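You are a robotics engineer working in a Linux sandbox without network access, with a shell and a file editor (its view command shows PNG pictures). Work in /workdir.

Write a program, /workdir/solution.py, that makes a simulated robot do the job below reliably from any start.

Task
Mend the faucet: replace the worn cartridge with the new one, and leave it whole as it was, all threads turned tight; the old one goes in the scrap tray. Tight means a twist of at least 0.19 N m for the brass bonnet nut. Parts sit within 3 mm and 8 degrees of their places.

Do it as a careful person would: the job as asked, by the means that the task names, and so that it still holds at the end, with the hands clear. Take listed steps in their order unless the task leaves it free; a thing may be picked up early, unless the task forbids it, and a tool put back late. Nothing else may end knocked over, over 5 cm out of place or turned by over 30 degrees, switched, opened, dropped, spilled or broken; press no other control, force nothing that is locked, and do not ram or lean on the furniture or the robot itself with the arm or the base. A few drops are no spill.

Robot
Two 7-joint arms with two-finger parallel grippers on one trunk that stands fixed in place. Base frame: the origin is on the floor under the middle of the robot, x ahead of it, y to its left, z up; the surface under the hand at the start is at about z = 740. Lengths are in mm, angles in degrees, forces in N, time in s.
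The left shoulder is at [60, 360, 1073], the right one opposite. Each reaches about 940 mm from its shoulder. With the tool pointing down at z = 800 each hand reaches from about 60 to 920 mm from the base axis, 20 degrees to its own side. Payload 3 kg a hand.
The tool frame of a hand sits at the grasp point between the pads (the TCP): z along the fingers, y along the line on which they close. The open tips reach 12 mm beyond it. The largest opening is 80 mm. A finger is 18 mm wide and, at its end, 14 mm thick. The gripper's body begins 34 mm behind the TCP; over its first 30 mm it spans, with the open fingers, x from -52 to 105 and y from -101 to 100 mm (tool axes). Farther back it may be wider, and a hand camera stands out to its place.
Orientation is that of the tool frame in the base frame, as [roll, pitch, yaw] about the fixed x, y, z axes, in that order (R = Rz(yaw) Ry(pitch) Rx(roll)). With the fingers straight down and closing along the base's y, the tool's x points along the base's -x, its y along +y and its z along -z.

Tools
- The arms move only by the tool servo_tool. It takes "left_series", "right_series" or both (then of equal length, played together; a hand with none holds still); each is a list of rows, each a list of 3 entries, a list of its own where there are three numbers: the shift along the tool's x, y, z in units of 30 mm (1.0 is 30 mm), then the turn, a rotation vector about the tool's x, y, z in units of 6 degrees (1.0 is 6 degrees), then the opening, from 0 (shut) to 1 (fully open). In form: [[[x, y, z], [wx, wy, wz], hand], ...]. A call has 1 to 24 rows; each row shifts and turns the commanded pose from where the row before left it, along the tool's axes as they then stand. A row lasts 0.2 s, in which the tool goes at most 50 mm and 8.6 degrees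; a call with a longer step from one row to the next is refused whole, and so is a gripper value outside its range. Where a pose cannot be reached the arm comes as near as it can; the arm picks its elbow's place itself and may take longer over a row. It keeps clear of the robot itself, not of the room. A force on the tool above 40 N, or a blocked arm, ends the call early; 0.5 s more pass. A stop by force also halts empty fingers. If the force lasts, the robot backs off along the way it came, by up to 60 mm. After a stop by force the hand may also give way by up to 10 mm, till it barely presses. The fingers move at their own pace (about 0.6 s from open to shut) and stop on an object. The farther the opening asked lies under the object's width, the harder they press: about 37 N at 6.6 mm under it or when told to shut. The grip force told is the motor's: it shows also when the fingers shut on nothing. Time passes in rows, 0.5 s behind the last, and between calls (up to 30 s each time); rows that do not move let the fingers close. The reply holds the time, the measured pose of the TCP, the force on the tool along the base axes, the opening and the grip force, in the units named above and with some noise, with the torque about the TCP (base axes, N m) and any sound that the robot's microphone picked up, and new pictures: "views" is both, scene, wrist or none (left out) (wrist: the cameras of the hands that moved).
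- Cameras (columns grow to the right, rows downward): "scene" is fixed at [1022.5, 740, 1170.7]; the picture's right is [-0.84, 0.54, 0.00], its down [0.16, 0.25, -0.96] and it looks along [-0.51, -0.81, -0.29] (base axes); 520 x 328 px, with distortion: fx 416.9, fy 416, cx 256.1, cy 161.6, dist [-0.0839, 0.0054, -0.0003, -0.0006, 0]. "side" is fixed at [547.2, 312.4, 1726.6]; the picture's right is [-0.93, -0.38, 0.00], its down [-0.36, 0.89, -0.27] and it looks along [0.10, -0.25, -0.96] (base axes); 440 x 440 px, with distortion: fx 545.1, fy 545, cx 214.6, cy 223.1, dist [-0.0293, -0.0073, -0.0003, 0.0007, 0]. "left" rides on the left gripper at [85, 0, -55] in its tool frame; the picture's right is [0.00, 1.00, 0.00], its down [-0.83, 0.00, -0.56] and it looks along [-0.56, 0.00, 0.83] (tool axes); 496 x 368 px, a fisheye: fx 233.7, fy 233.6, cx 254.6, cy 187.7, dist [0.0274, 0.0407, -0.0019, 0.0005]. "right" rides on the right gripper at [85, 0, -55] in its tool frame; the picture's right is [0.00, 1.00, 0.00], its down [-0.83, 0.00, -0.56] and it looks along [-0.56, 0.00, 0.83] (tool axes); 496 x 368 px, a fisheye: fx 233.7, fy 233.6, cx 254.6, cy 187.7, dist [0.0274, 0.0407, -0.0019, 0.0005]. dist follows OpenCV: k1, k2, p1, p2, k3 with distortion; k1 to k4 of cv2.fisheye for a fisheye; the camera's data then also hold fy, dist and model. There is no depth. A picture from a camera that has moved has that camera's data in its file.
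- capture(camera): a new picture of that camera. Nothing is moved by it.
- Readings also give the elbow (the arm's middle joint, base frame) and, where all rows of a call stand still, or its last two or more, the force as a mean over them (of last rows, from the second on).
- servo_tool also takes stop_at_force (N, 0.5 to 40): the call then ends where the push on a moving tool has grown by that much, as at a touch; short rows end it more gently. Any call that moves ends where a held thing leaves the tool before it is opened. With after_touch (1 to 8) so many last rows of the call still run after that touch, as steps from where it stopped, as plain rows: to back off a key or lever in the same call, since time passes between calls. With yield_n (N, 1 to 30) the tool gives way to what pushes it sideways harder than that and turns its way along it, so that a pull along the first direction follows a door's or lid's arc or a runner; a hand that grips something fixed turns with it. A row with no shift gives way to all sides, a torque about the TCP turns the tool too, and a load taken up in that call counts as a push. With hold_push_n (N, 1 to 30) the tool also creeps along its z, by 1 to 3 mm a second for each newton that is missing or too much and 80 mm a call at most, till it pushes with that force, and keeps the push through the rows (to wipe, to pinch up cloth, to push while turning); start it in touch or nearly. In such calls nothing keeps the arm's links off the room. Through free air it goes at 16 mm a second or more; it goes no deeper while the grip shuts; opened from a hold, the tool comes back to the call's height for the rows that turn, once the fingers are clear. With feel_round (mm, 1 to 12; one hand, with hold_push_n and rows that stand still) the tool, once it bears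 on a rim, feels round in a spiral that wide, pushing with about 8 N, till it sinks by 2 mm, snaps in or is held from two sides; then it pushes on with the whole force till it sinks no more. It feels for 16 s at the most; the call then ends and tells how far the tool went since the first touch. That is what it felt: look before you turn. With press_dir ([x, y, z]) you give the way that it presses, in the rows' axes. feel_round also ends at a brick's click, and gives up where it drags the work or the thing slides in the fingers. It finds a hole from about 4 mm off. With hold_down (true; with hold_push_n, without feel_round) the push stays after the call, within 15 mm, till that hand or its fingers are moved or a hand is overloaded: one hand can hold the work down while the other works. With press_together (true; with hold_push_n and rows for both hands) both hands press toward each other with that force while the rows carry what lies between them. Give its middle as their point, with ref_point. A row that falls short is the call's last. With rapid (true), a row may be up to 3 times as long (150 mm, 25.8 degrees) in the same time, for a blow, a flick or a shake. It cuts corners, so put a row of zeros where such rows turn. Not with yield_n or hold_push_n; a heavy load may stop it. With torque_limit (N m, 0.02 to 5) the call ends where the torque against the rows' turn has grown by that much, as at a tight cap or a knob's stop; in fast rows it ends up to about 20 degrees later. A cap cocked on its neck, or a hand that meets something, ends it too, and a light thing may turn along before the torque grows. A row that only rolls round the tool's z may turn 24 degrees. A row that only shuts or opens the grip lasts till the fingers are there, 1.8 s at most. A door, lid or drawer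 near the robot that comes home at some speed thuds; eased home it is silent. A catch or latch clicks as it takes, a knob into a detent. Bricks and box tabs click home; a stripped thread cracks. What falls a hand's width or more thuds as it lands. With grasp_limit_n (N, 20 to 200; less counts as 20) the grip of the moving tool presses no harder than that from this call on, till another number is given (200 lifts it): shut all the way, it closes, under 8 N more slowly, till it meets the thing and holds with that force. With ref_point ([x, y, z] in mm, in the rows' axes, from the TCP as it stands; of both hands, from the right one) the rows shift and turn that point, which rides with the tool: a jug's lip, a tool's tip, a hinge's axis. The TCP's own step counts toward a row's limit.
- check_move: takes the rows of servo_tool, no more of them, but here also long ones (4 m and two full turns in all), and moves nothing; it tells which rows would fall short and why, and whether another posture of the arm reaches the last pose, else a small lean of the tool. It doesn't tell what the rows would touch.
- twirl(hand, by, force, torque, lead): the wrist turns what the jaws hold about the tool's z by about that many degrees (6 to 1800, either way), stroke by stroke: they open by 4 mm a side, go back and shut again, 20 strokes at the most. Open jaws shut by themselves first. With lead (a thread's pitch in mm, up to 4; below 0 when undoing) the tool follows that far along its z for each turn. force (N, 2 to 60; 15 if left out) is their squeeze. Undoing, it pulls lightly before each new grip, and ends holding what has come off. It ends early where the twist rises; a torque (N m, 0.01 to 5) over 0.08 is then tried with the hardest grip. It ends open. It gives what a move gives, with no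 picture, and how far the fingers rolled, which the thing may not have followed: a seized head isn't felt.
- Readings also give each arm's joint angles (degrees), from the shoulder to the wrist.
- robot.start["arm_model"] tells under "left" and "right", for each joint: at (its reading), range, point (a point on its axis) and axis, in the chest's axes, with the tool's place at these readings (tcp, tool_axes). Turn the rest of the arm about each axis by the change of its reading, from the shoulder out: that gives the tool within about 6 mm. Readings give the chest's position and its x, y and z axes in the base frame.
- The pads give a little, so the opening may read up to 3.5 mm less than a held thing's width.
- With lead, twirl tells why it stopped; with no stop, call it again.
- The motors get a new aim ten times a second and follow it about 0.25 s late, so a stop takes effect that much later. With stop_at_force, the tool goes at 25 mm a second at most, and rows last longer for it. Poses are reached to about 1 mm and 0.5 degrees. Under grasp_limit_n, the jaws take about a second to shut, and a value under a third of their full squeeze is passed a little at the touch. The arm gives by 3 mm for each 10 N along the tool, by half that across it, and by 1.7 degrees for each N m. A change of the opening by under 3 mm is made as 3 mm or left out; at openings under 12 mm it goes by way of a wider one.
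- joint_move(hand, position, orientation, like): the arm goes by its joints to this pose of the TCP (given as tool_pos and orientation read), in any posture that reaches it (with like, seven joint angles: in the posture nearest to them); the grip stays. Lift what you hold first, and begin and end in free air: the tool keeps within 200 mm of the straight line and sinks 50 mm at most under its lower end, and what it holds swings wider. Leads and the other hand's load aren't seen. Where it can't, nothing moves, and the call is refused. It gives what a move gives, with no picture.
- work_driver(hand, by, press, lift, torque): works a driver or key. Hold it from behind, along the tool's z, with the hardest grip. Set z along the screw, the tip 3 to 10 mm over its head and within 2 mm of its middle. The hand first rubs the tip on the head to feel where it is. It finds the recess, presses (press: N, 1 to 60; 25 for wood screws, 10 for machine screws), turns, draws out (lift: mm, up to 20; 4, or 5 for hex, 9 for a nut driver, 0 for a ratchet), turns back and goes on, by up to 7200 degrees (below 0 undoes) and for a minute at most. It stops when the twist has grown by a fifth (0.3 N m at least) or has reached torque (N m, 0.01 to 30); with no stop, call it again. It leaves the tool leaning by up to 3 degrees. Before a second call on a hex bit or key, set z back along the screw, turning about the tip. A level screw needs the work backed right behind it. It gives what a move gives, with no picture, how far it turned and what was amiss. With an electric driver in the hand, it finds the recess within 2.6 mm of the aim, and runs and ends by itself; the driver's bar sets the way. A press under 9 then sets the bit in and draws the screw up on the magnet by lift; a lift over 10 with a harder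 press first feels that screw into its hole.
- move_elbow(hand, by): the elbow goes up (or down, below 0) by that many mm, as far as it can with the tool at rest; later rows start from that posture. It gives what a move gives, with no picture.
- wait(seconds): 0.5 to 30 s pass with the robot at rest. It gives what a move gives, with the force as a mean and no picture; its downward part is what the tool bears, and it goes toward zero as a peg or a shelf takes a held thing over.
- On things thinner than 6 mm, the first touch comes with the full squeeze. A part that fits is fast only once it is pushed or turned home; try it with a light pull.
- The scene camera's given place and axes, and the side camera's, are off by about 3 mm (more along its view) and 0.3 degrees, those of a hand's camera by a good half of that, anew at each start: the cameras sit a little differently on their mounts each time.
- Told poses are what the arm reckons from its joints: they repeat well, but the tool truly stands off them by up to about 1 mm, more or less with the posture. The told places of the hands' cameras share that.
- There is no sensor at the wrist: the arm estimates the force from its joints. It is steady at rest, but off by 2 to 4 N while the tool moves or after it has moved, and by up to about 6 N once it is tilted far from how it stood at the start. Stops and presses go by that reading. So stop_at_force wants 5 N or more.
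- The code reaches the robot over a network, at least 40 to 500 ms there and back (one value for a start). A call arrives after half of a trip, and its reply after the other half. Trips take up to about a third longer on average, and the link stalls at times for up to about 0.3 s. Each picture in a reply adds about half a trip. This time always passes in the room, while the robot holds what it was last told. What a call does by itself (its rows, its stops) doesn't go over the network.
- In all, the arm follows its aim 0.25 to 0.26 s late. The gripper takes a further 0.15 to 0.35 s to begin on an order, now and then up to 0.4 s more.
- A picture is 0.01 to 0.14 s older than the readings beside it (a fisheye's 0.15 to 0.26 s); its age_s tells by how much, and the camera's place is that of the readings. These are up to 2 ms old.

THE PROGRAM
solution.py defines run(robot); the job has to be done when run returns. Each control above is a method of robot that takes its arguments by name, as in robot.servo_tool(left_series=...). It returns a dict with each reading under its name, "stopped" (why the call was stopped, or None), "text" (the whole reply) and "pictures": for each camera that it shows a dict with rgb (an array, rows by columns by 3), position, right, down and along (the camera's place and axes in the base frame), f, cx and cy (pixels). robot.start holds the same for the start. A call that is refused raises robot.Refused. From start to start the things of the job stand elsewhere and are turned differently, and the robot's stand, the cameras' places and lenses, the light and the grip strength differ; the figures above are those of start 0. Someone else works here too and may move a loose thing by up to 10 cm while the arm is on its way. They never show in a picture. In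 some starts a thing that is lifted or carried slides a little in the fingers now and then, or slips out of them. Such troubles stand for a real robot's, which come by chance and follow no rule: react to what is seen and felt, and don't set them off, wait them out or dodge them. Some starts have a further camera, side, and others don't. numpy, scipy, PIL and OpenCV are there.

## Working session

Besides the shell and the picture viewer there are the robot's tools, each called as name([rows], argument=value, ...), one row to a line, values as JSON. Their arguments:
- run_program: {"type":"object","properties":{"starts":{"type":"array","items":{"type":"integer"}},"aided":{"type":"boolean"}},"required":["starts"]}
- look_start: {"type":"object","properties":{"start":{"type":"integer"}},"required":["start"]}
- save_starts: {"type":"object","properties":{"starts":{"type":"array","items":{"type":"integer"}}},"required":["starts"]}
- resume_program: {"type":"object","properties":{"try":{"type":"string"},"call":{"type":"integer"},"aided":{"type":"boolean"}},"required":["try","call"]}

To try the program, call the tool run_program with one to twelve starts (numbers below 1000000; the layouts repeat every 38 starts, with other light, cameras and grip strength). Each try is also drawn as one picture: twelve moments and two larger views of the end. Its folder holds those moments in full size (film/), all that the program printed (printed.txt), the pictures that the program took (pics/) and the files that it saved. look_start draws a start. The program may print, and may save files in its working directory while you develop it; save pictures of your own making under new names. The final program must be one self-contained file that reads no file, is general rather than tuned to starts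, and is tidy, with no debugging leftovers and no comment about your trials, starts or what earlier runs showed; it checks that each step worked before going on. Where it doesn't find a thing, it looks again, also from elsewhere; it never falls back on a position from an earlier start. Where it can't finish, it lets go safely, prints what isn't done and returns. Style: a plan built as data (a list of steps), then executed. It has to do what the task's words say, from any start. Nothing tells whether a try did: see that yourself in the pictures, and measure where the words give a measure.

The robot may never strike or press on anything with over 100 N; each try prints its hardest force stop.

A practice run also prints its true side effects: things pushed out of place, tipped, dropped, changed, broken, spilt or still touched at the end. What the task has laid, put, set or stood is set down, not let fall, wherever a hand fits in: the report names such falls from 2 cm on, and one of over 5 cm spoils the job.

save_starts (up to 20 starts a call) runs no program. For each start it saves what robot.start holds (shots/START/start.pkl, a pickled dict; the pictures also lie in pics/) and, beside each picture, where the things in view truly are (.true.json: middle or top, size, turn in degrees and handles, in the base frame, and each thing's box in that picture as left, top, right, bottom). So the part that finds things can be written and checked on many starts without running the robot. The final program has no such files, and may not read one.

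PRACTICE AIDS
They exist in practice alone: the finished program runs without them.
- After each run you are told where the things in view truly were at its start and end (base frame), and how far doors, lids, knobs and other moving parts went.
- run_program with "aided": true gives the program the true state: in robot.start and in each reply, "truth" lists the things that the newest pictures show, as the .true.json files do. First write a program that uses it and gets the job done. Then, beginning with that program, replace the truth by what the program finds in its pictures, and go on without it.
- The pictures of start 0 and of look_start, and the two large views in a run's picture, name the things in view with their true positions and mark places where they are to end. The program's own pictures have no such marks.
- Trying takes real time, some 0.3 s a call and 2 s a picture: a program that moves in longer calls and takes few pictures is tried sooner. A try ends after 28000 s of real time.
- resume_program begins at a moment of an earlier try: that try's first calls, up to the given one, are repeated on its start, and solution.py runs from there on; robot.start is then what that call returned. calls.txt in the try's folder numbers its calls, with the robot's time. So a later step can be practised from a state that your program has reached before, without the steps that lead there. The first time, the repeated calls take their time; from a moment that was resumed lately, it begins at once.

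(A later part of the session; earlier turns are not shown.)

View /workdir/view/a.png

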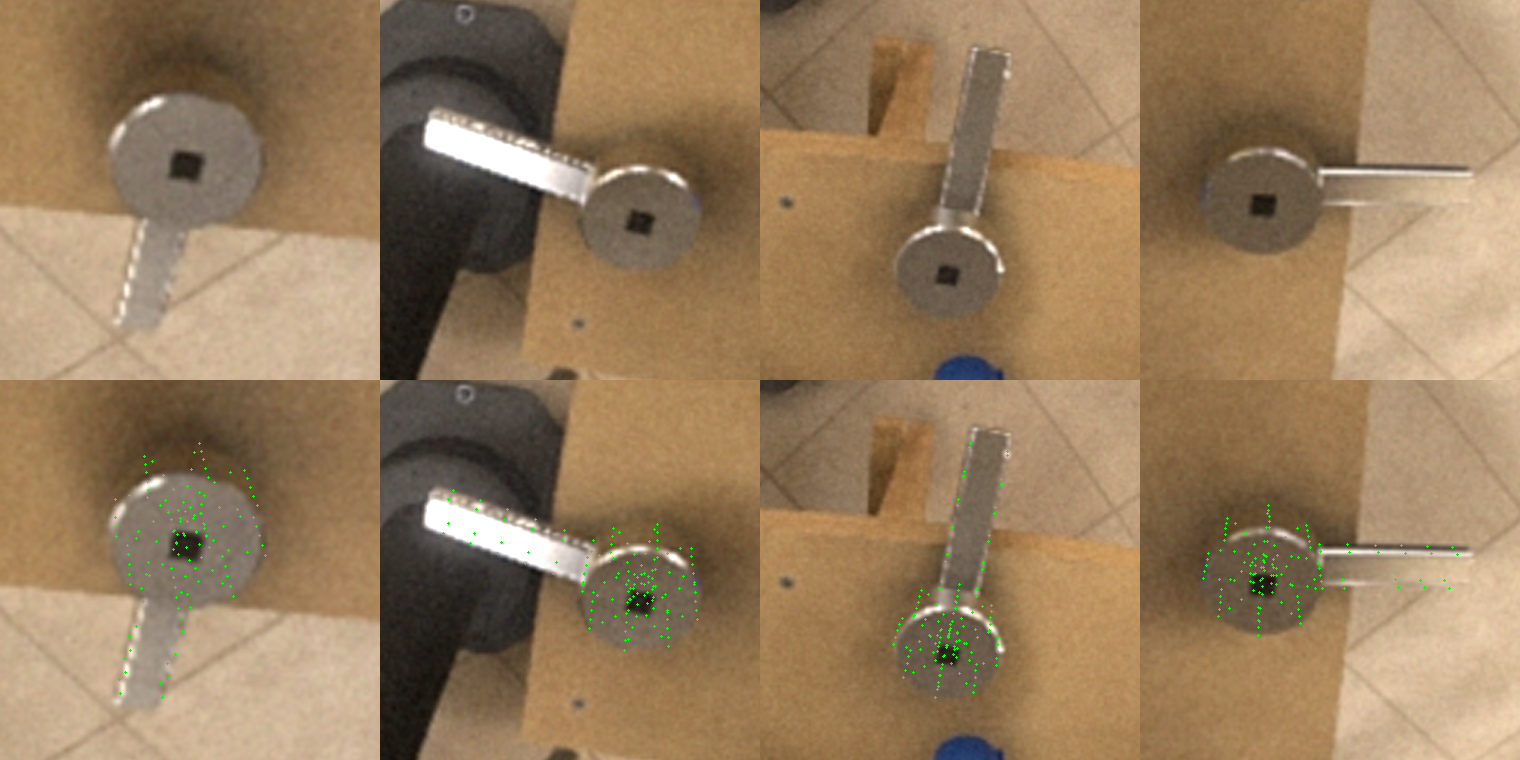

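```bash
cd /workdir; cp dev/core.py dev/core_v8.py; wc -l dev/core.py; sed -n 1,520p dev/core.py
```

```text
1557 dev/core.py
"""Mends the faucet: strips it, swaps the cartridge and builds it up again.

One arm does the work and its hand camera does the seeing. Lengths are in mm and angles in
degrees. A hand's heading is the bearing along which its camera looks; a part's yaw equals
the spout's bearing when the part sits in the faucet.
"""
from collections import namedtuple
from copy import copy
from functools import lru_cache
from itertools import combinations, product

import cv2
import numpy as np
from scipy.optimize import least_squares, minimize
from scipy.spatial.transform import Rotation

BENCH_Z, TRAY_Z, PLATE_Z, MOUTH_Z = 740.0, 744.0, 757.0, 820.0
GUARD_Z = 835.0  # under this height the hand feels its way
TRAVEL_Z = 935.0  # a hand with its load clears the faucet
HIGH_Z = 1050.0  # a hand clears the leaflet
IDLE_Z = 1280.0  # the other hand passes under it
CRAMPED = 580.0  # nearer to the shoulder than this, a turning wrist swings the elbow far out
WRIST = 207.0  # how far it is behind the TCP
WRIST_PLAY = 140.0  # how far it may turn from the middle of its range
STEEP = 25.0  # a hand that leans more than this comes straight down, not along its fingers
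UP = np.array([0.0, 0.0, 1.0])
UPRIGHT = 0.985  # the cosine of the most that a standing part may seem to tilt
STILL = [0, 0, 0], [0, 0, 0]  # a row's shift and turn
CAMERA_POSE = "position", "right", "down", "along"

# A tint is log(red / green) and log(green / blue); a colour is a range of each.
GREY = np.array([0.11, 0.14])  # the tint that the gripper's body is given in every camera
RED = (0.55, 9), (-9, 0.7)
BLUE = (-9, -0.05), (-9, -0.1)
BRASS = (0, 0.6), (0.65, 9)
CHROME = (-0.3, 0.35), (-0.3, 0.45)
BROWN = (0, 0.55), (0.1, 0.75)
WOOD = (0.1, 0.38), (0.27, 0.55)

Part = namedtuple("Part", [
    "name", "radius", "height", "colour",
    "seat", "entry",  # the height of its foot when it is home, and where it meets its guide
    "slack", "push",  # how far over its seat it may rest, and the force that takes it home
    "grip", "width",  # where the jaws take it, over its foot, and their gap there
    "jaw_step", "skew",  # the turn from one way of gripping it to the next, and how far the jaws may be off it
    "waists",  # where else they may take it when it has fallen over
    "rights",  # the tilt from which it falls back onto its foot
    "profile",  # (radius, height) of the corners of its section
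    "rims",  # (radius, height, first, last angle from the camera's side) of the edges that show upright
    "sides",  # (radius, from, to height) of the walls that show beside the jaws
    "skin"])  # (radius, height) at which its colour shows

LEVER = Part("lever", 23, 42, CHROME, seat=861, entry=876, slack=6, push=12, grip=21, width=44.7, jaw_step=180, skew=16,
             waists=(6, 2.5), rights=40, profile=((5, 0), (22.5, 0), (22.5, 24), (17.8, 28), (0, 28), (0, 15), (5, 15)),
             rims=((17.8, 28, 0, 180), (22.5, 24, 0, 180), (22.5, 0, 0, 65)), sides=((22.5, 1, 12),), skin=(13, 28))
DOME = Part("dome", 28, 48, CHROME, seat=810, entry=854, slack=8, push=26, grip=38, width=54.8, jaw_step=15, skew=0,
            waists=(31, 15), rights=33,
            profile=((27, 0), (28, 0), (28, 44.5), (24.8, 48), (13.5, 48), (13.5, 45), (26, 45)),
            rims=((13.5, 48, 0, 180), (24.8, 48, 0, 180), (28, 44.5, 0, 180), (28, 0, 0, 65)),
            sides=((28, 1, 28),), skin=(19, 48))
NUT = Part("nut", 25, 42, BRASS, seat=812, entry=840, slack=7.5, push=0, grip=32, width=47.6, jaw_step=15, skew=0,
           waists=(27, 14), rights=33,
           profile=((20.5, 0), (24.8, 0), (24.8, 39), (23.7, 41), (12.5, 41), (12.5, 37), (20.5, 37)),
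           rims=((12.5, 41, 0, 180), (23.7, 41, 0, 180), (24.8, 0, 0, 65)), sides=((24.8, 1, 22),), skin=(18, 41))
RING = Part("ring", 17, 9, RED, seat=840, entry=851, slack=4, push=0, grip=14.5, width=32.7, jaw_step=15, skew=0,
            waists=(6, 2), rights=60, profile=((12, 0), (17, 0), (17, 8.3), (12, 8.3)),
            rims=((12, 8.3, 0, 180), (17, 8.3, 0, 180), (17, 0, 0, 65), (12, 0, 115, 180)), sides=(), skin=(14.5, 8.3))
NEW = Part("new cartridge", 20, 74, BLUE, seat=802, entry=820, slack=11, push=26, grip=64, width=9, jaw_step=90, skew=40,
           waists=(30, 14), rights=19,
           profile=((0, 0), (17.3, 0), (17.3, 38), (11.8, 38), (11.8, 48.5), (5.3, 48.5), (5.3, 74), (0, 74)),
           rims=((17.3, 0.5, 0, 65), (17.3, 38, 0, 110), (11.8, 48.5, 0, 90), (11.8, 38, 0, 65)),
           sides=((17.3, 1, 38), (11.8, 40, 48)), skin=(17.3, 28))
WORN = NEW._replace(name="worn cartridge", colour=BROWN)

TRAY_HALF, TRAY_HEIGHT, PLATE_HALF = np.array([55.0, 42.5]), 25.0, np.array([70.0, 50.0])
SPOUT_RADIUS, HANDLE_LENGTH = 10.0, 92.0
SPOUT = np.array([[30, 0, 788], [88, 0, 806], [148, 0, 821], [163, 0, 822], [178, 0, 811], [184, 0, 790]])  # its middle line
HANDLE = np.linspace([22, 0, 20.7], [90, 0, 35.4], 18)  # the lever's handle, likewise
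DOTS = {"red": (1.6, 7, 28.1), "blue": (1.6, -7, 28.1)}  # on the lever's cap
SCREWS = [(u, v, PLATE_Z) for u in (-57, 57) for v in (-37, 37)]

# The share of a part's outline that has to show: to be worth a look, at its known place, or elsewhere.
GLIMPSED, FOUND, SURE = 0.2, 0.33, 0.53
# N m: what a loose nut may read, what has to show for a tight one, and what only the thread's end bears.
FREE_TWIST, TIGHT, FULL_TWIST = 0.11, 0.26, 0.85
FIRM_PUSH = 35.0  # N

Place = namedtuple("Place", "foot yaw")
Pose = namedtuple("Pose", "middle axes")  # of a part that may lie any way
# How a part sits in the jaws: its foot from the TCP, the lean at which it is upright, its yaw from the heading.
Hold = namedtuple("Hold", "part offset pitch yaw width")
# How a fallen part hangs in the jaws: its pose in the tool frame, and the lean and height at which it is let down.
Catch = namedtuple("Catch", "part pose lean height width")


class Mishap(Exception):
    """A step went wrong and may be tried again."""


# ---------------------------------------------------------------- geometry

def wrap(angle):
    return (angle + 180.0) % 360.0 - 180.0


def along(angle):
    """Level unit vectors with these bearings."""
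    angle = np.radians(angle)
    return np.stack([np.cos(angle), np.sin(angle), np.zeros_like(angle)], -1)


def bearing(vector):
    return np.degrees(np.arctan2(vector[..., 1], vector[..., 0]))


def span(vector):
    """Length as seen from above."""
    return np.hypot(vector[..., 0], vector[..., 1])


def unit(vector):
    return vector / (np.linalg.norm(vector, axis=-1, keepdims=True) + 1e-9)


def at_height(point, z):
    return np.array([point[0], point[1], z], float)


def upright_axes(yaw, lean=0.0):
    """Axes turned by yaw, with the lower end swung toward that bearing by lean."""
    yaw, lean = np.broadcast_arrays(yaw, np.radians(lean))
    ahead, cos, sin = along(yaw), np.cos(lean)[..., None], np.sin(lean)[..., None]
    return np.stack([ahead * cos + UP * sin, along(yaw + 90), UP * cos - ahead * sin], -1)


def tool_axes(heading, lean=0.0):
    return upright_axes(heading, lean) * [-1, 1, -1]


def way_up(heading, lean):
    """How a hand in this posture goes when it rises by one millimetre."""
    back = upright_axes(heading, lean * (np.abs(lean) < STEEP))[..., 2]
    return back / back[..., 2:]


def middle_height(part):
    return max(z for _, z in part.profile) / 2


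def extent(part, height, tilt):
    """How far the part, tilted so, reaches under the point at that height on its axis."""
    (radius, z), tilt = np.transpose(part.profile), np.radians(tilt)[..., None]
    return (radius * np.abs(np.sin(tilt)) + (height - z) * np.cos(tilt)).max(-1)


def hand_extent(lean):
    """How high the TCP has to stay over the bench, for the finger tips and for the gripper's body."""
    sin, cos = np.abs(np.sin(np.radians(lean))), np.cos(np.radians(lean))
    return np.maximum(12 * cos + 9 * sin + 1.5, np.where(lean > 0, 98, 53) * sin - 45 * cos + 9)


def in_batches(function, *arrays, size=8000):
    return np.concatenate([function(*(a[at:at + size] for a in arrays)) for at in range(0, len(arrays[0]), size)])


def placed(points, place):
    """Points of a thing's own frame in the base frame."""
    return np.asarray(points, float) @ upright_axes(place.yaw).T + place.foot


def grid(centre, half, pitch):
    steps = np.arange(-(half // pitch), half // pitch + 1) * pitch
    x, y = np.meshgrid(steps, steps)
    return np.dstack([x, y, np.zeros_like(x)]) + centre


def circle(radius, z, count=16):
    return radius * along(np.arange(count) * 360 / count) + z * UP


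def dotted(corners):
    """Points at most 8 mm apart on the line through these corners."""
    return np.concatenate([np.linspace(a, b, int(np.linalg.norm(b - a) / 8) + 1, endpoint=False)
                           for a, b in zip(corners, corners[1:])] + [corners[-1:]])


def rectangle(half, z, count=13):
    x, y = np.meshgrid(*np.linspace(-half, half, count).T)
    rim = np.pad(np.zeros((count - 2, count - 2), bool), 1, constant_values=True)
    return np.column_stack([x[rim], y[rim], np.full(rim.sum(), z)])


def inside(points, place, half):
    return (np.abs((points - place.foot) @ upright_axes(place.yaw))[..., :2] < half).all(-1)


# ---------------------------------------------------------------- pictures

def tint_of(rgb):
    return -np.diff(np.log(np.float32(rgb) + 4), axis=-1)


class Picture:
    """A camera's picture, freed of its colour cast by the pixels given as grey."""

    def __init__(self, data, grey, mount=np.zeros(6)):
        self.rgb = data["rgb"]
        self.focal = np.array([data["f"], data.get("fy", data["f"])])
        self.centre = np.array([data["cx"], data["cy"]])
        self.dist = np.array(data.get("dist", np.zeros(5)), float)
        self.fisheye = data.get("model") == "fisheye"
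        place, *axes = (np.array(data[name], float) for name in CAMERA_POSE)
        u, _, vt = np.linalg.svd(axes)
        self.told = place, u @ vt
        self.remount(mount)

        smooth = cv2.GaussianBlur(self.rgb.astype(np.float32), (0, 0), 0.7)
        self.tint = tint_of(smooth) + np.float32(GREY - np.median(tint_of(grey), (0, 1)))
        self.features = {"red": self.tint[..., 0], "blue": -self.tint.sum(2), "grey": -self.tint[..., 1]}

        # Edge directions as doubled angles, so that dark-to-light and light-to-dark agree.
        level = cv2.GaussianBlur(smooth.mean(2), (0, 0), 3)[..., None] + 25
        slope = (cv2.Sobel(smooth, -1, 1, 0) + 1j * cv2.Sobel(smooth, -1, 0, 1)) / (8 * level)
        edges = (slope ** 2).sum(2)
        edges /= cv2.dilate(np.abs(edges), np.ones((3, 3))) + 0.025 ** 2
        self.edges = np.dstack([edges.real, edges.imag]).astype(np.float32)

        # The part of a hand camera's picture that the gripper leaves free.
        x, y = np.moveaxis((np.dstack(np.indices(self.rgb.shape[:2])[::-1]) - self.centre) / self.focal, 2, 0)
        fingers = (y > 0.22) & (np.abs(x) > 0.3) & (np.abs(x) < 0.31 + 1.4 * y)
        self.clear = np.float32((np.hypot(x, y) < 1.15) & (y < 0.52) & ~fingers)

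    def remount(self, mount):
        """Corrects the told pose of the camera by a shift and a turn in its own axes."""
        place, axes = self.told
        self.place = place + mount[:3] @ axes
        self.axes = Rotation.from_rotvec(mount[3:], degrees=True).as_matrix() @ axes

    def fisheye_radius(self, angle):
        return angle * np.polyval([*self.dist[3::-1], 1], angle * angle)

    def project(self, points):
        q = (np.asarray(points, float) - self.place) @ self.axes.T
        if self.fisheye:
            r = span(q) + 1e-9
            scale = self.fisheye_radius(np.minimum(np.arctan2(r, q[..., 2]), 1.5)) / r
            return q[..., :2] * scale[..., None] * self.focal + self.centre
        flat = np.clip(q[..., :2] / np.maximum(q[..., 2:], 1e-3), -1.2, 1.2)
        scale = np.polyval([self.dist[1], self.dist[0], 1], span(flat) ** 2)
        return flat * scale[..., None] * self.focal + self.centre

    def rays(self, pixels):
        flat = (pixels - self.centre) / self.focal
        radius, table = span(flat) + 1e-9, np.linspace(0, 1.5, 300)
        angle = np.interp(radius, self.fisheye_radius(table), table)
        return np.column_stack([flat * (np.sin(angle) / radius)[:, None], np.cos(angle)]) @ self.axes

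    def sample(self, image, points):
        """The image's values at a two-dimensional array of points."""
        return cv2.remap(np.asarray(image, np.float32), self.project(points).astype(np.float32), None, cv2.INTER_CUBIC)

    def shows(self, points):
        return self.sample(self.clear, points.reshape(-1, 1, 3)).reshape(points.shape[:-1]) > 0.9

    def edge_score(self, outline, feet, axes):
        """For each pose, the share of the outline that lies along edges of the picture."""
        points, ahead = (feet[:, None] + ends @ np.swapaxes(axes, -1, -2) for ends in outline)
        way = (self.project(ahead) - self.project(points)) @ [1, 1j]
        return (self.sample(self.edges, points) @ [1, -1j] * -(way / (np.abs(way) + 1e-9)) ** 2).real.mean(1)


def has_colour(tint, colour):
    low, high = np.transpose(colour)
    return ((tint > low) & (tint < high)).all(-1)


def outline(part, distance=85.0, spacing=6.0):
    """Short pieces of the part's visible edges, for a camera that far off toward +x."""
    points, ways = [], []
    for radius, z, first, last in part.rims:
        angles = np.outer([1, -1], np.arange(first + spacing / 2, last, spacing)).ravel()
        points.append(radius * along(angles) + z * UP)
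        ways.append(along(angles + 90))
    for (radius, low, high), sign in product(part.sides, (1, -1)):
        heights = np.arange(low, high, spacing / 3)[:, None]
        points.append(radius * along(sign * np.degrees(np.arccos(radius / max(distance, radius)))) + heights * UP)
        ways.append(np.ones_like(heights) * UP)
    points = np.concatenate(points)
    return points, points + 0.1 * np.concatenate(ways)


def polish(score, starts):
    """Climbs from each start to the top of score; gives the highest top and where it is."""
    tops = [minimize(lambda x: -score(x[None])[0], start, method="Nelder-Mead",
                     options={"initial_simplex": start + 0.6 * np.eye(len(start) + 1, len(start), -1),
                              "xatol": 0.03, "fatol": 2e-3}) for start in starts]
    best = min(tops, key=lambda top: top.fun)
    return -best.fun, best.x


def distinct_best(scores, points, apart, count):
    """The indices of the best scores whose points lie apart."""
    for _ in range(count):
        best = scores.argmax()
        scores = np.where(np.linalg.norm(points - points[best], axis=1) < apart, -1, scores)
        yield best


def find_standing(picture, part, feet):
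    """The score and the foot of the part standing upright near one of these feet."""
    def facing(feet):
        return upright_axes(bearing(picture.place - feet))

    def coloured(feet):
        skin = part.skin[0] * along(np.array([-50.0, -25, 0, 25, 50])) + part.skin[1] * UP
        tint = picture.sample(picture.tint, feet[:, None] + skin @ np.swapaxes(facing(feet), 1, 2))
        return has_colour(np.median(tint, 1), part.colour) & tint.any(2).all(1)

    feet = feet.reshape(-1, 3)
    feet = feet[in_batches(coloured, feet)]
    if not len(feet):
        return 0.0, None
    rough, tops = outline(part, spacing=15.0), []
    scores = in_batches(lambda some: picture.edge_score(rough, some, facing(some)), feet)
    for foot in feet[list(distinct_best(scores, feet, 1.2, 6))]:
        fine, axes = outline(part, span(picture.place - foot)), facing(foot)
        score, shift = polish(lambda xy: picture.edge_score(fine, foot + xy @ np.eye(2, 3), axes), [np.zeros(2)])
        tops.append((score, foot + [*shift, 0]))
    return max(tops, key=lambda top: top[0])


@lru_cache(None)
def silhouette(part, angle, spacing):
    """Short pieces of the edges, about the part's middle, that show from that far off its axis toward +x."""
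    profile, middle = np.array(part.profile, float), middle_height(part) * UP
    eye, points, ways = middle + 240 * upright_axes(180.0, angle)[:, 2], [], []
    for (radius, z), (next_radius, next_z) in zip(profile, np.roll(profile, -1, 0)):
        angles = np.linspace(0, 360, round(2 * np.pi * radius / spacing), endpoint=False)
        points.append(radius * along(angles) + z * UP)
        ways.append(along(angles + 90))
        for sign in (1, -1) if next_radius == radius < eye[0] else ():
            heights = np.arange(z + spacing / 2, next_z, spacing)[:, None]
            points.append(radius * along(sign * np.degrees(np.arccos(radius / eye[0]))) + heights * UP)
            ways.append(np.ones_like(heights) * UP)
    points, ways = np.concatenate(points), np.concatenate(ways)
    sight = unit(eye - points)
    paths = np.float32(10 * (points[:, None] + sight[:, None] * np.arange(1.5, 80, 0.5)[:, None]))
    section = cv2.erode(cv2.fillPoly(np.zeros((800, 300), np.uint8), [np.int32(10 * profile + [0, 5])], 1), np.ones((5, 5)))
    hidden = cv2.remap(section, span(paths), paths[..., 2] + 5, cv2.INTER_NEAREST).any(1)
    shown = ~hidden & (np.abs((sight * ways).sum(1)) < 0.85)
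    return points[shown] - middle, points[shown] - middle + 0.1 * ways[shown]


def handle_scores(picture, middles, axes):
    """For each pose of the lever, the share of its handle that shows as a grey stripe."""
    line = middles[:, None] + (HANDLE[3:-1] - middle_height(LEVER) * UP) @ np.swapaxes(axes, 1, 2)
    across = unit(np.cross(line[:, -1] - line[:, 0], picture.place - middles))
    half = np.linalg.norm(np.einsum("ni,nij->nj", across, axes) * [0, 8, 4], axis=1)[:, None]

    def tinge(aside):
        return np.abs(picture.sample(picture.features["grey"], line + (aside * across)[:, None]) + 0.1)

    left, right = (tinge(side * (half + 3)) - tinge(side * (half - 3)) for side in (1, -1))
    return np.tanh(np.maximum(left + right + 2 * np.minimum(left, right), 0) / 0.4).mean(1)


def pose_scores(pictures, part, middles, axes, spacing, with_handle=False):
    """For each pose, the share of the part's edges that shows in the pictures which have it in view."""
    total, views, ups = 0, 0.5, axes[:, :, 2]
    for picture in pictures:
        sight = unit(picture.place - middles)
        cos = (sight * ups).sum(1)
        ahead = unit(sight - cos[:, None] * ups)
        facing, angles = np.stack([ahead, np.cross(ups, ahead), ups], -1), np.round(np.degrees(np.arccos(cos)) / 5) * 5
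        shown, scores = picture.shows(middles), np.zeros(len(middles))
        for angle in np.unique(angles[shown]):
            some = shown & (angles == angle)
            scores[some] = picture.edge_score(silhouette(part, angle, spacing), middles[some], facing[some])
        if with_handle:
            scores *= 0.5 + 0.7 * handle_scores(picture, middles, axes)
        total, views = total + scores * shown, views + shown
    return total / views


def find_lying(pictures, part, ground):
    """The score and the pose of the part that rests any way up near one of these points."""
    def coloured(ground):
        probes = ground[:, None] + circle(0.75 * part.radius, min(part.radius, part.height), 8)
        shares = [has_colour(p.sample(p.tint, probes), part.colour).mean(1) * p.shows(ground) for p in pictures]
        return np.max(shares, 0) > 0.45

    def posed(x):
        return middle + 2 * x[:, :3], start @ Rotation.from_rotvec(5 * x[:, 3:], degrees=True).as_matrix()

    ground = ground[in_batches(coloured, ground)]
    if not len(ground):
        return 0.0, None
    on_side = product(range(0, 360, 15), (90, 109) if part.width < part.radius else (90,))
    yaws, tilts = np.array([(0, 0), (0, 180), *on_side], float).T
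    middles = (ground[:, None] + extent(part, middle_height(part), tilts)[:, None] * UP).reshape(-1, 3)
    axes = np.tile(upright_axes(yaws, tilts), (len(ground), 1, 1))
    scores, tops = in_batches(lambda *poses: pose_scores(pictures, part, *poses, 7.0), middles, axes), []
    for best in distinct_best(scores, np.hstack([middles, 15 * axes[:, :, 2]]), 8, 10):
        middle, rolled = middles[best], axes[best] @ upright_axes(np.arange(0.0, 360.0, 2.0))
        start = rolled[pose_scores(pictures, part, np.tile(middle, (len(rolled), 1)), rolled, 7.0, part is LEVER).argmax()]
        score, x = polish(lambda x: pose_scores(pictures, part, *posed(x), 3.0, part is LEVER), [np.zeros(6)])
        tops.append((score, Pose(*(a[0] for a in posed(x[None])))))
    return max(tops, key=lambda top: top[0])


def find_held(picture, hold, tcp, axes):
    """The score, the foot's offset from the TCP and the pitch of a part in the jaws."""
    level_axes, edges = axes * [-1, 1, -1], outline(hold.part)

    def offsets(x):
        return (x[:, :3] - hold.part.grip * UP) * [-1, -1, 1]

    def score(x):
        part_axes = level_axes @ upright_axes(0.0, -x[:, 3]) * [-1, -1, 1]
        feet = tcp + np.einsum("nij,nj->ni", part_axes, x[:, :3] - hold.part.grip * UP)
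        sunk = np.abs(offsets(x)[:, 2] - hold.offset[2])
        return picture.edge_score(edges, feet, part_axes) - 0.02 * np.minimum(sunk, 2)

    tries = np.array(list(product(np.arange(-7, 7.1, 0.7), [0], np.arange(-7, 7.1, 0.7),
                                  hold.pitch + np.arange(-14, 14.1, 1.0))))
    best, x = polish(score, tries[np.argsort(-score(tries))[:4]])
    return best, offsets(x[None])[0], x[3]


def dot_scores(picture, foot, axes):
    """How well each whole degree of yaw fits the line between the lever's red and blue dots."""
    cap = foot + axes[:, 2] * DOTS["red"][2]
    red, blue = (find_mark(picture, colour, cap, 12) for colour in DOTS)
    if red is None or blue is None or abs(span(red - blue) - 14) > 2.5:
        return np.zeros(360)
    return along(np.arange(360.0) + 90) @ (red - blue) / 14


def rib_scores(picture, foot, axes):
    """How well the new cartridge's rib stands out of its body for each whole degree of yaw."""
    rib = np.array(list(product([-2, 0, 2], [-19.2], [2, 8, 14, 20, 24])))
    points = rib @ np.swapaxes(upright_axes(np.arange(360.0)), 1, 2)
    eye = (picture.place - foot) @ axes
    sight = (points - eye) / (points[..., 2:] - eye[2])
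    beside_body = np.all([span(eye + sight * (z - eye[2])) > 18.2 for z in range(0, 40, 2)], 0)
    blue = picture.sample(picture.features["blue"], foot + points @ axes.T)
    return (np.clip(blue / 0.4, -1, 1) * beside_body).sum(1) / (beside_body.sum(1) + 1)


def peak_yaw(scores):
    """The middle of the highest hump of scores given for 0, 1, ... 359 degrees."""
    best = np.argmax(sum(np.roll(scores, shift) for shift in range(-8, 9)))
    near = np.arange(best - 25, best + 26)
    weights = np.maximum(scores[near % 360] - (scores[best] + np.median(scores)) / 2, 0) + 1e-9
    return np.average(near, weights=weights)


def rough_tray(pictures):
    points = grid([550, 0, BENCH_Z + 15], 900, 6.0)
    votes = sum(cv2.blur(p.sample(p.tint[..., 0] > 0.7, points), (13, 13)) for p in pictures)
    return at_height(points.reshape(-1, 3)[votes.argmax()], BENCH_Z)


def find_tray(pictures, centre, half, yaws=range(0, 180, 4)):
    """The score and the place of the red tray, at most half from centre."""
    pitch = 2.0
    points, near = grid(at_height(centre, BENCH_Z), half + 84, pitch), grid(np.zeros(3), 84, pitch)
    masks = [np.where(p.clear, has_colour(p.tint, RED), 0.4) for p in pictures]
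    red = np.mean([np.minimum(*(p.sample(mask, points + z * UP) for z in (2, TRAY_HEIGHT - 2)))
                   for p, mask in zip(pictures, masks)], 0)
    tops = []
    for yaw in yaws:
        floor, border = (inside(near, Place(np.zeros(3), yaw), TRAY_HALF + margin) for margin in (0, 14))
        border &= ~floor
        match = cv2.GaussianBlur(cv2.filter2D(red, -1, floor / floor.sum() - border / border.sum()), (0, 0), 1)
        match[span(points - centre) > half] = 0
        tops.append((match.max(), Place(points.reshape(-1, 3)[match.argmax()], yaw)))
    return max(tops, key=lambda top: top[0])


def blobs(image, radius):
    """How far each pixel stands above a ring around it."""
    size = round(radius)
    ring = cv2.circle(np.zeros((2 * size + 1, 2 * size + 1), np.uint8), (size, size), size, 1)
    image = cv2.GaussianBlur(image, (0, 0), radius / 5)
    return np.maximum(image - cv2.dilate(image, ring), 0)


def find_faucet(pictures, centre):
    """The score and the place of the faucet, by the dots on its lever and the screws in its plate."""
    pitch, small = 1.5, np.ones((3, 3))
    cap, plate = (grid(at_height(centre, z), 350, pitch) for z in (LEVER.seat + DOTS["red"][2], PLATE_Z))
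    dots = [{colour: cv2.dilate(blobs(p.sample(p.features[colour], cap), 6 / pitch), small) for colour in DOTS}
            for p in pictures]
    screws = 0
    for picture in pictures:
        grey = picture.sample(picture.features["grey"], plate)
        on_plate = cv2.blur(grey, (15, 15)) < -0.3
        screws += cv2.dilate(np.minimum(blobs(grey, 7.5 / pitch), 0.08) * on_plate, np.ones((5, 5)))

    def shifted(image, point, yaw):
        x, y, _ = upright_axes(yaw) @ point / pitch
        return cv2.warpAffine(image, np.float32([[1, 0, -x], [0, 1, -y]]), image.shape[::-1])

    tops = []
    for yaw in np.arange(0.0, 360.0, 5.0):
        pairs = (np.minimum(*(shifted(seen[colour], DOTS[colour], yaw) for colour in DOTS)) for seen in dots)
        match = sum(cv2.dilate(np.minimum(pair, 0.12), small) for pair in pairs)
        match = cv2.GaussianBlur(match * sum(np.sqrt(shifted(screws, screw, yaw)) for screw in SCREWS), (0, 0), 1)
        tops.append((match.max(), Place(at_height(cap.reshape(-1, 3)[match.argmax()], 0), yaw)))
    return max(tops, key=lambda top: top[0])


def find_mark(picture, colour, point, search):
    """Where a coloured dot or a grey screw shows near this point and at its height, or None."""
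    pitch, size = 0.25, 7 if colour == "grey" else 5
    points = grid(point, search + 3 * size, pitch)
    feature = picture.sample(picture.features[colour], points)
    contrast = cv2.GaussianBlur(feature, (0, 0), size / 4 / pitch) - cv2.GaussianBlur(feature, (0, 0), size / 2 / pitch)
    near = span(points - point) < search
```

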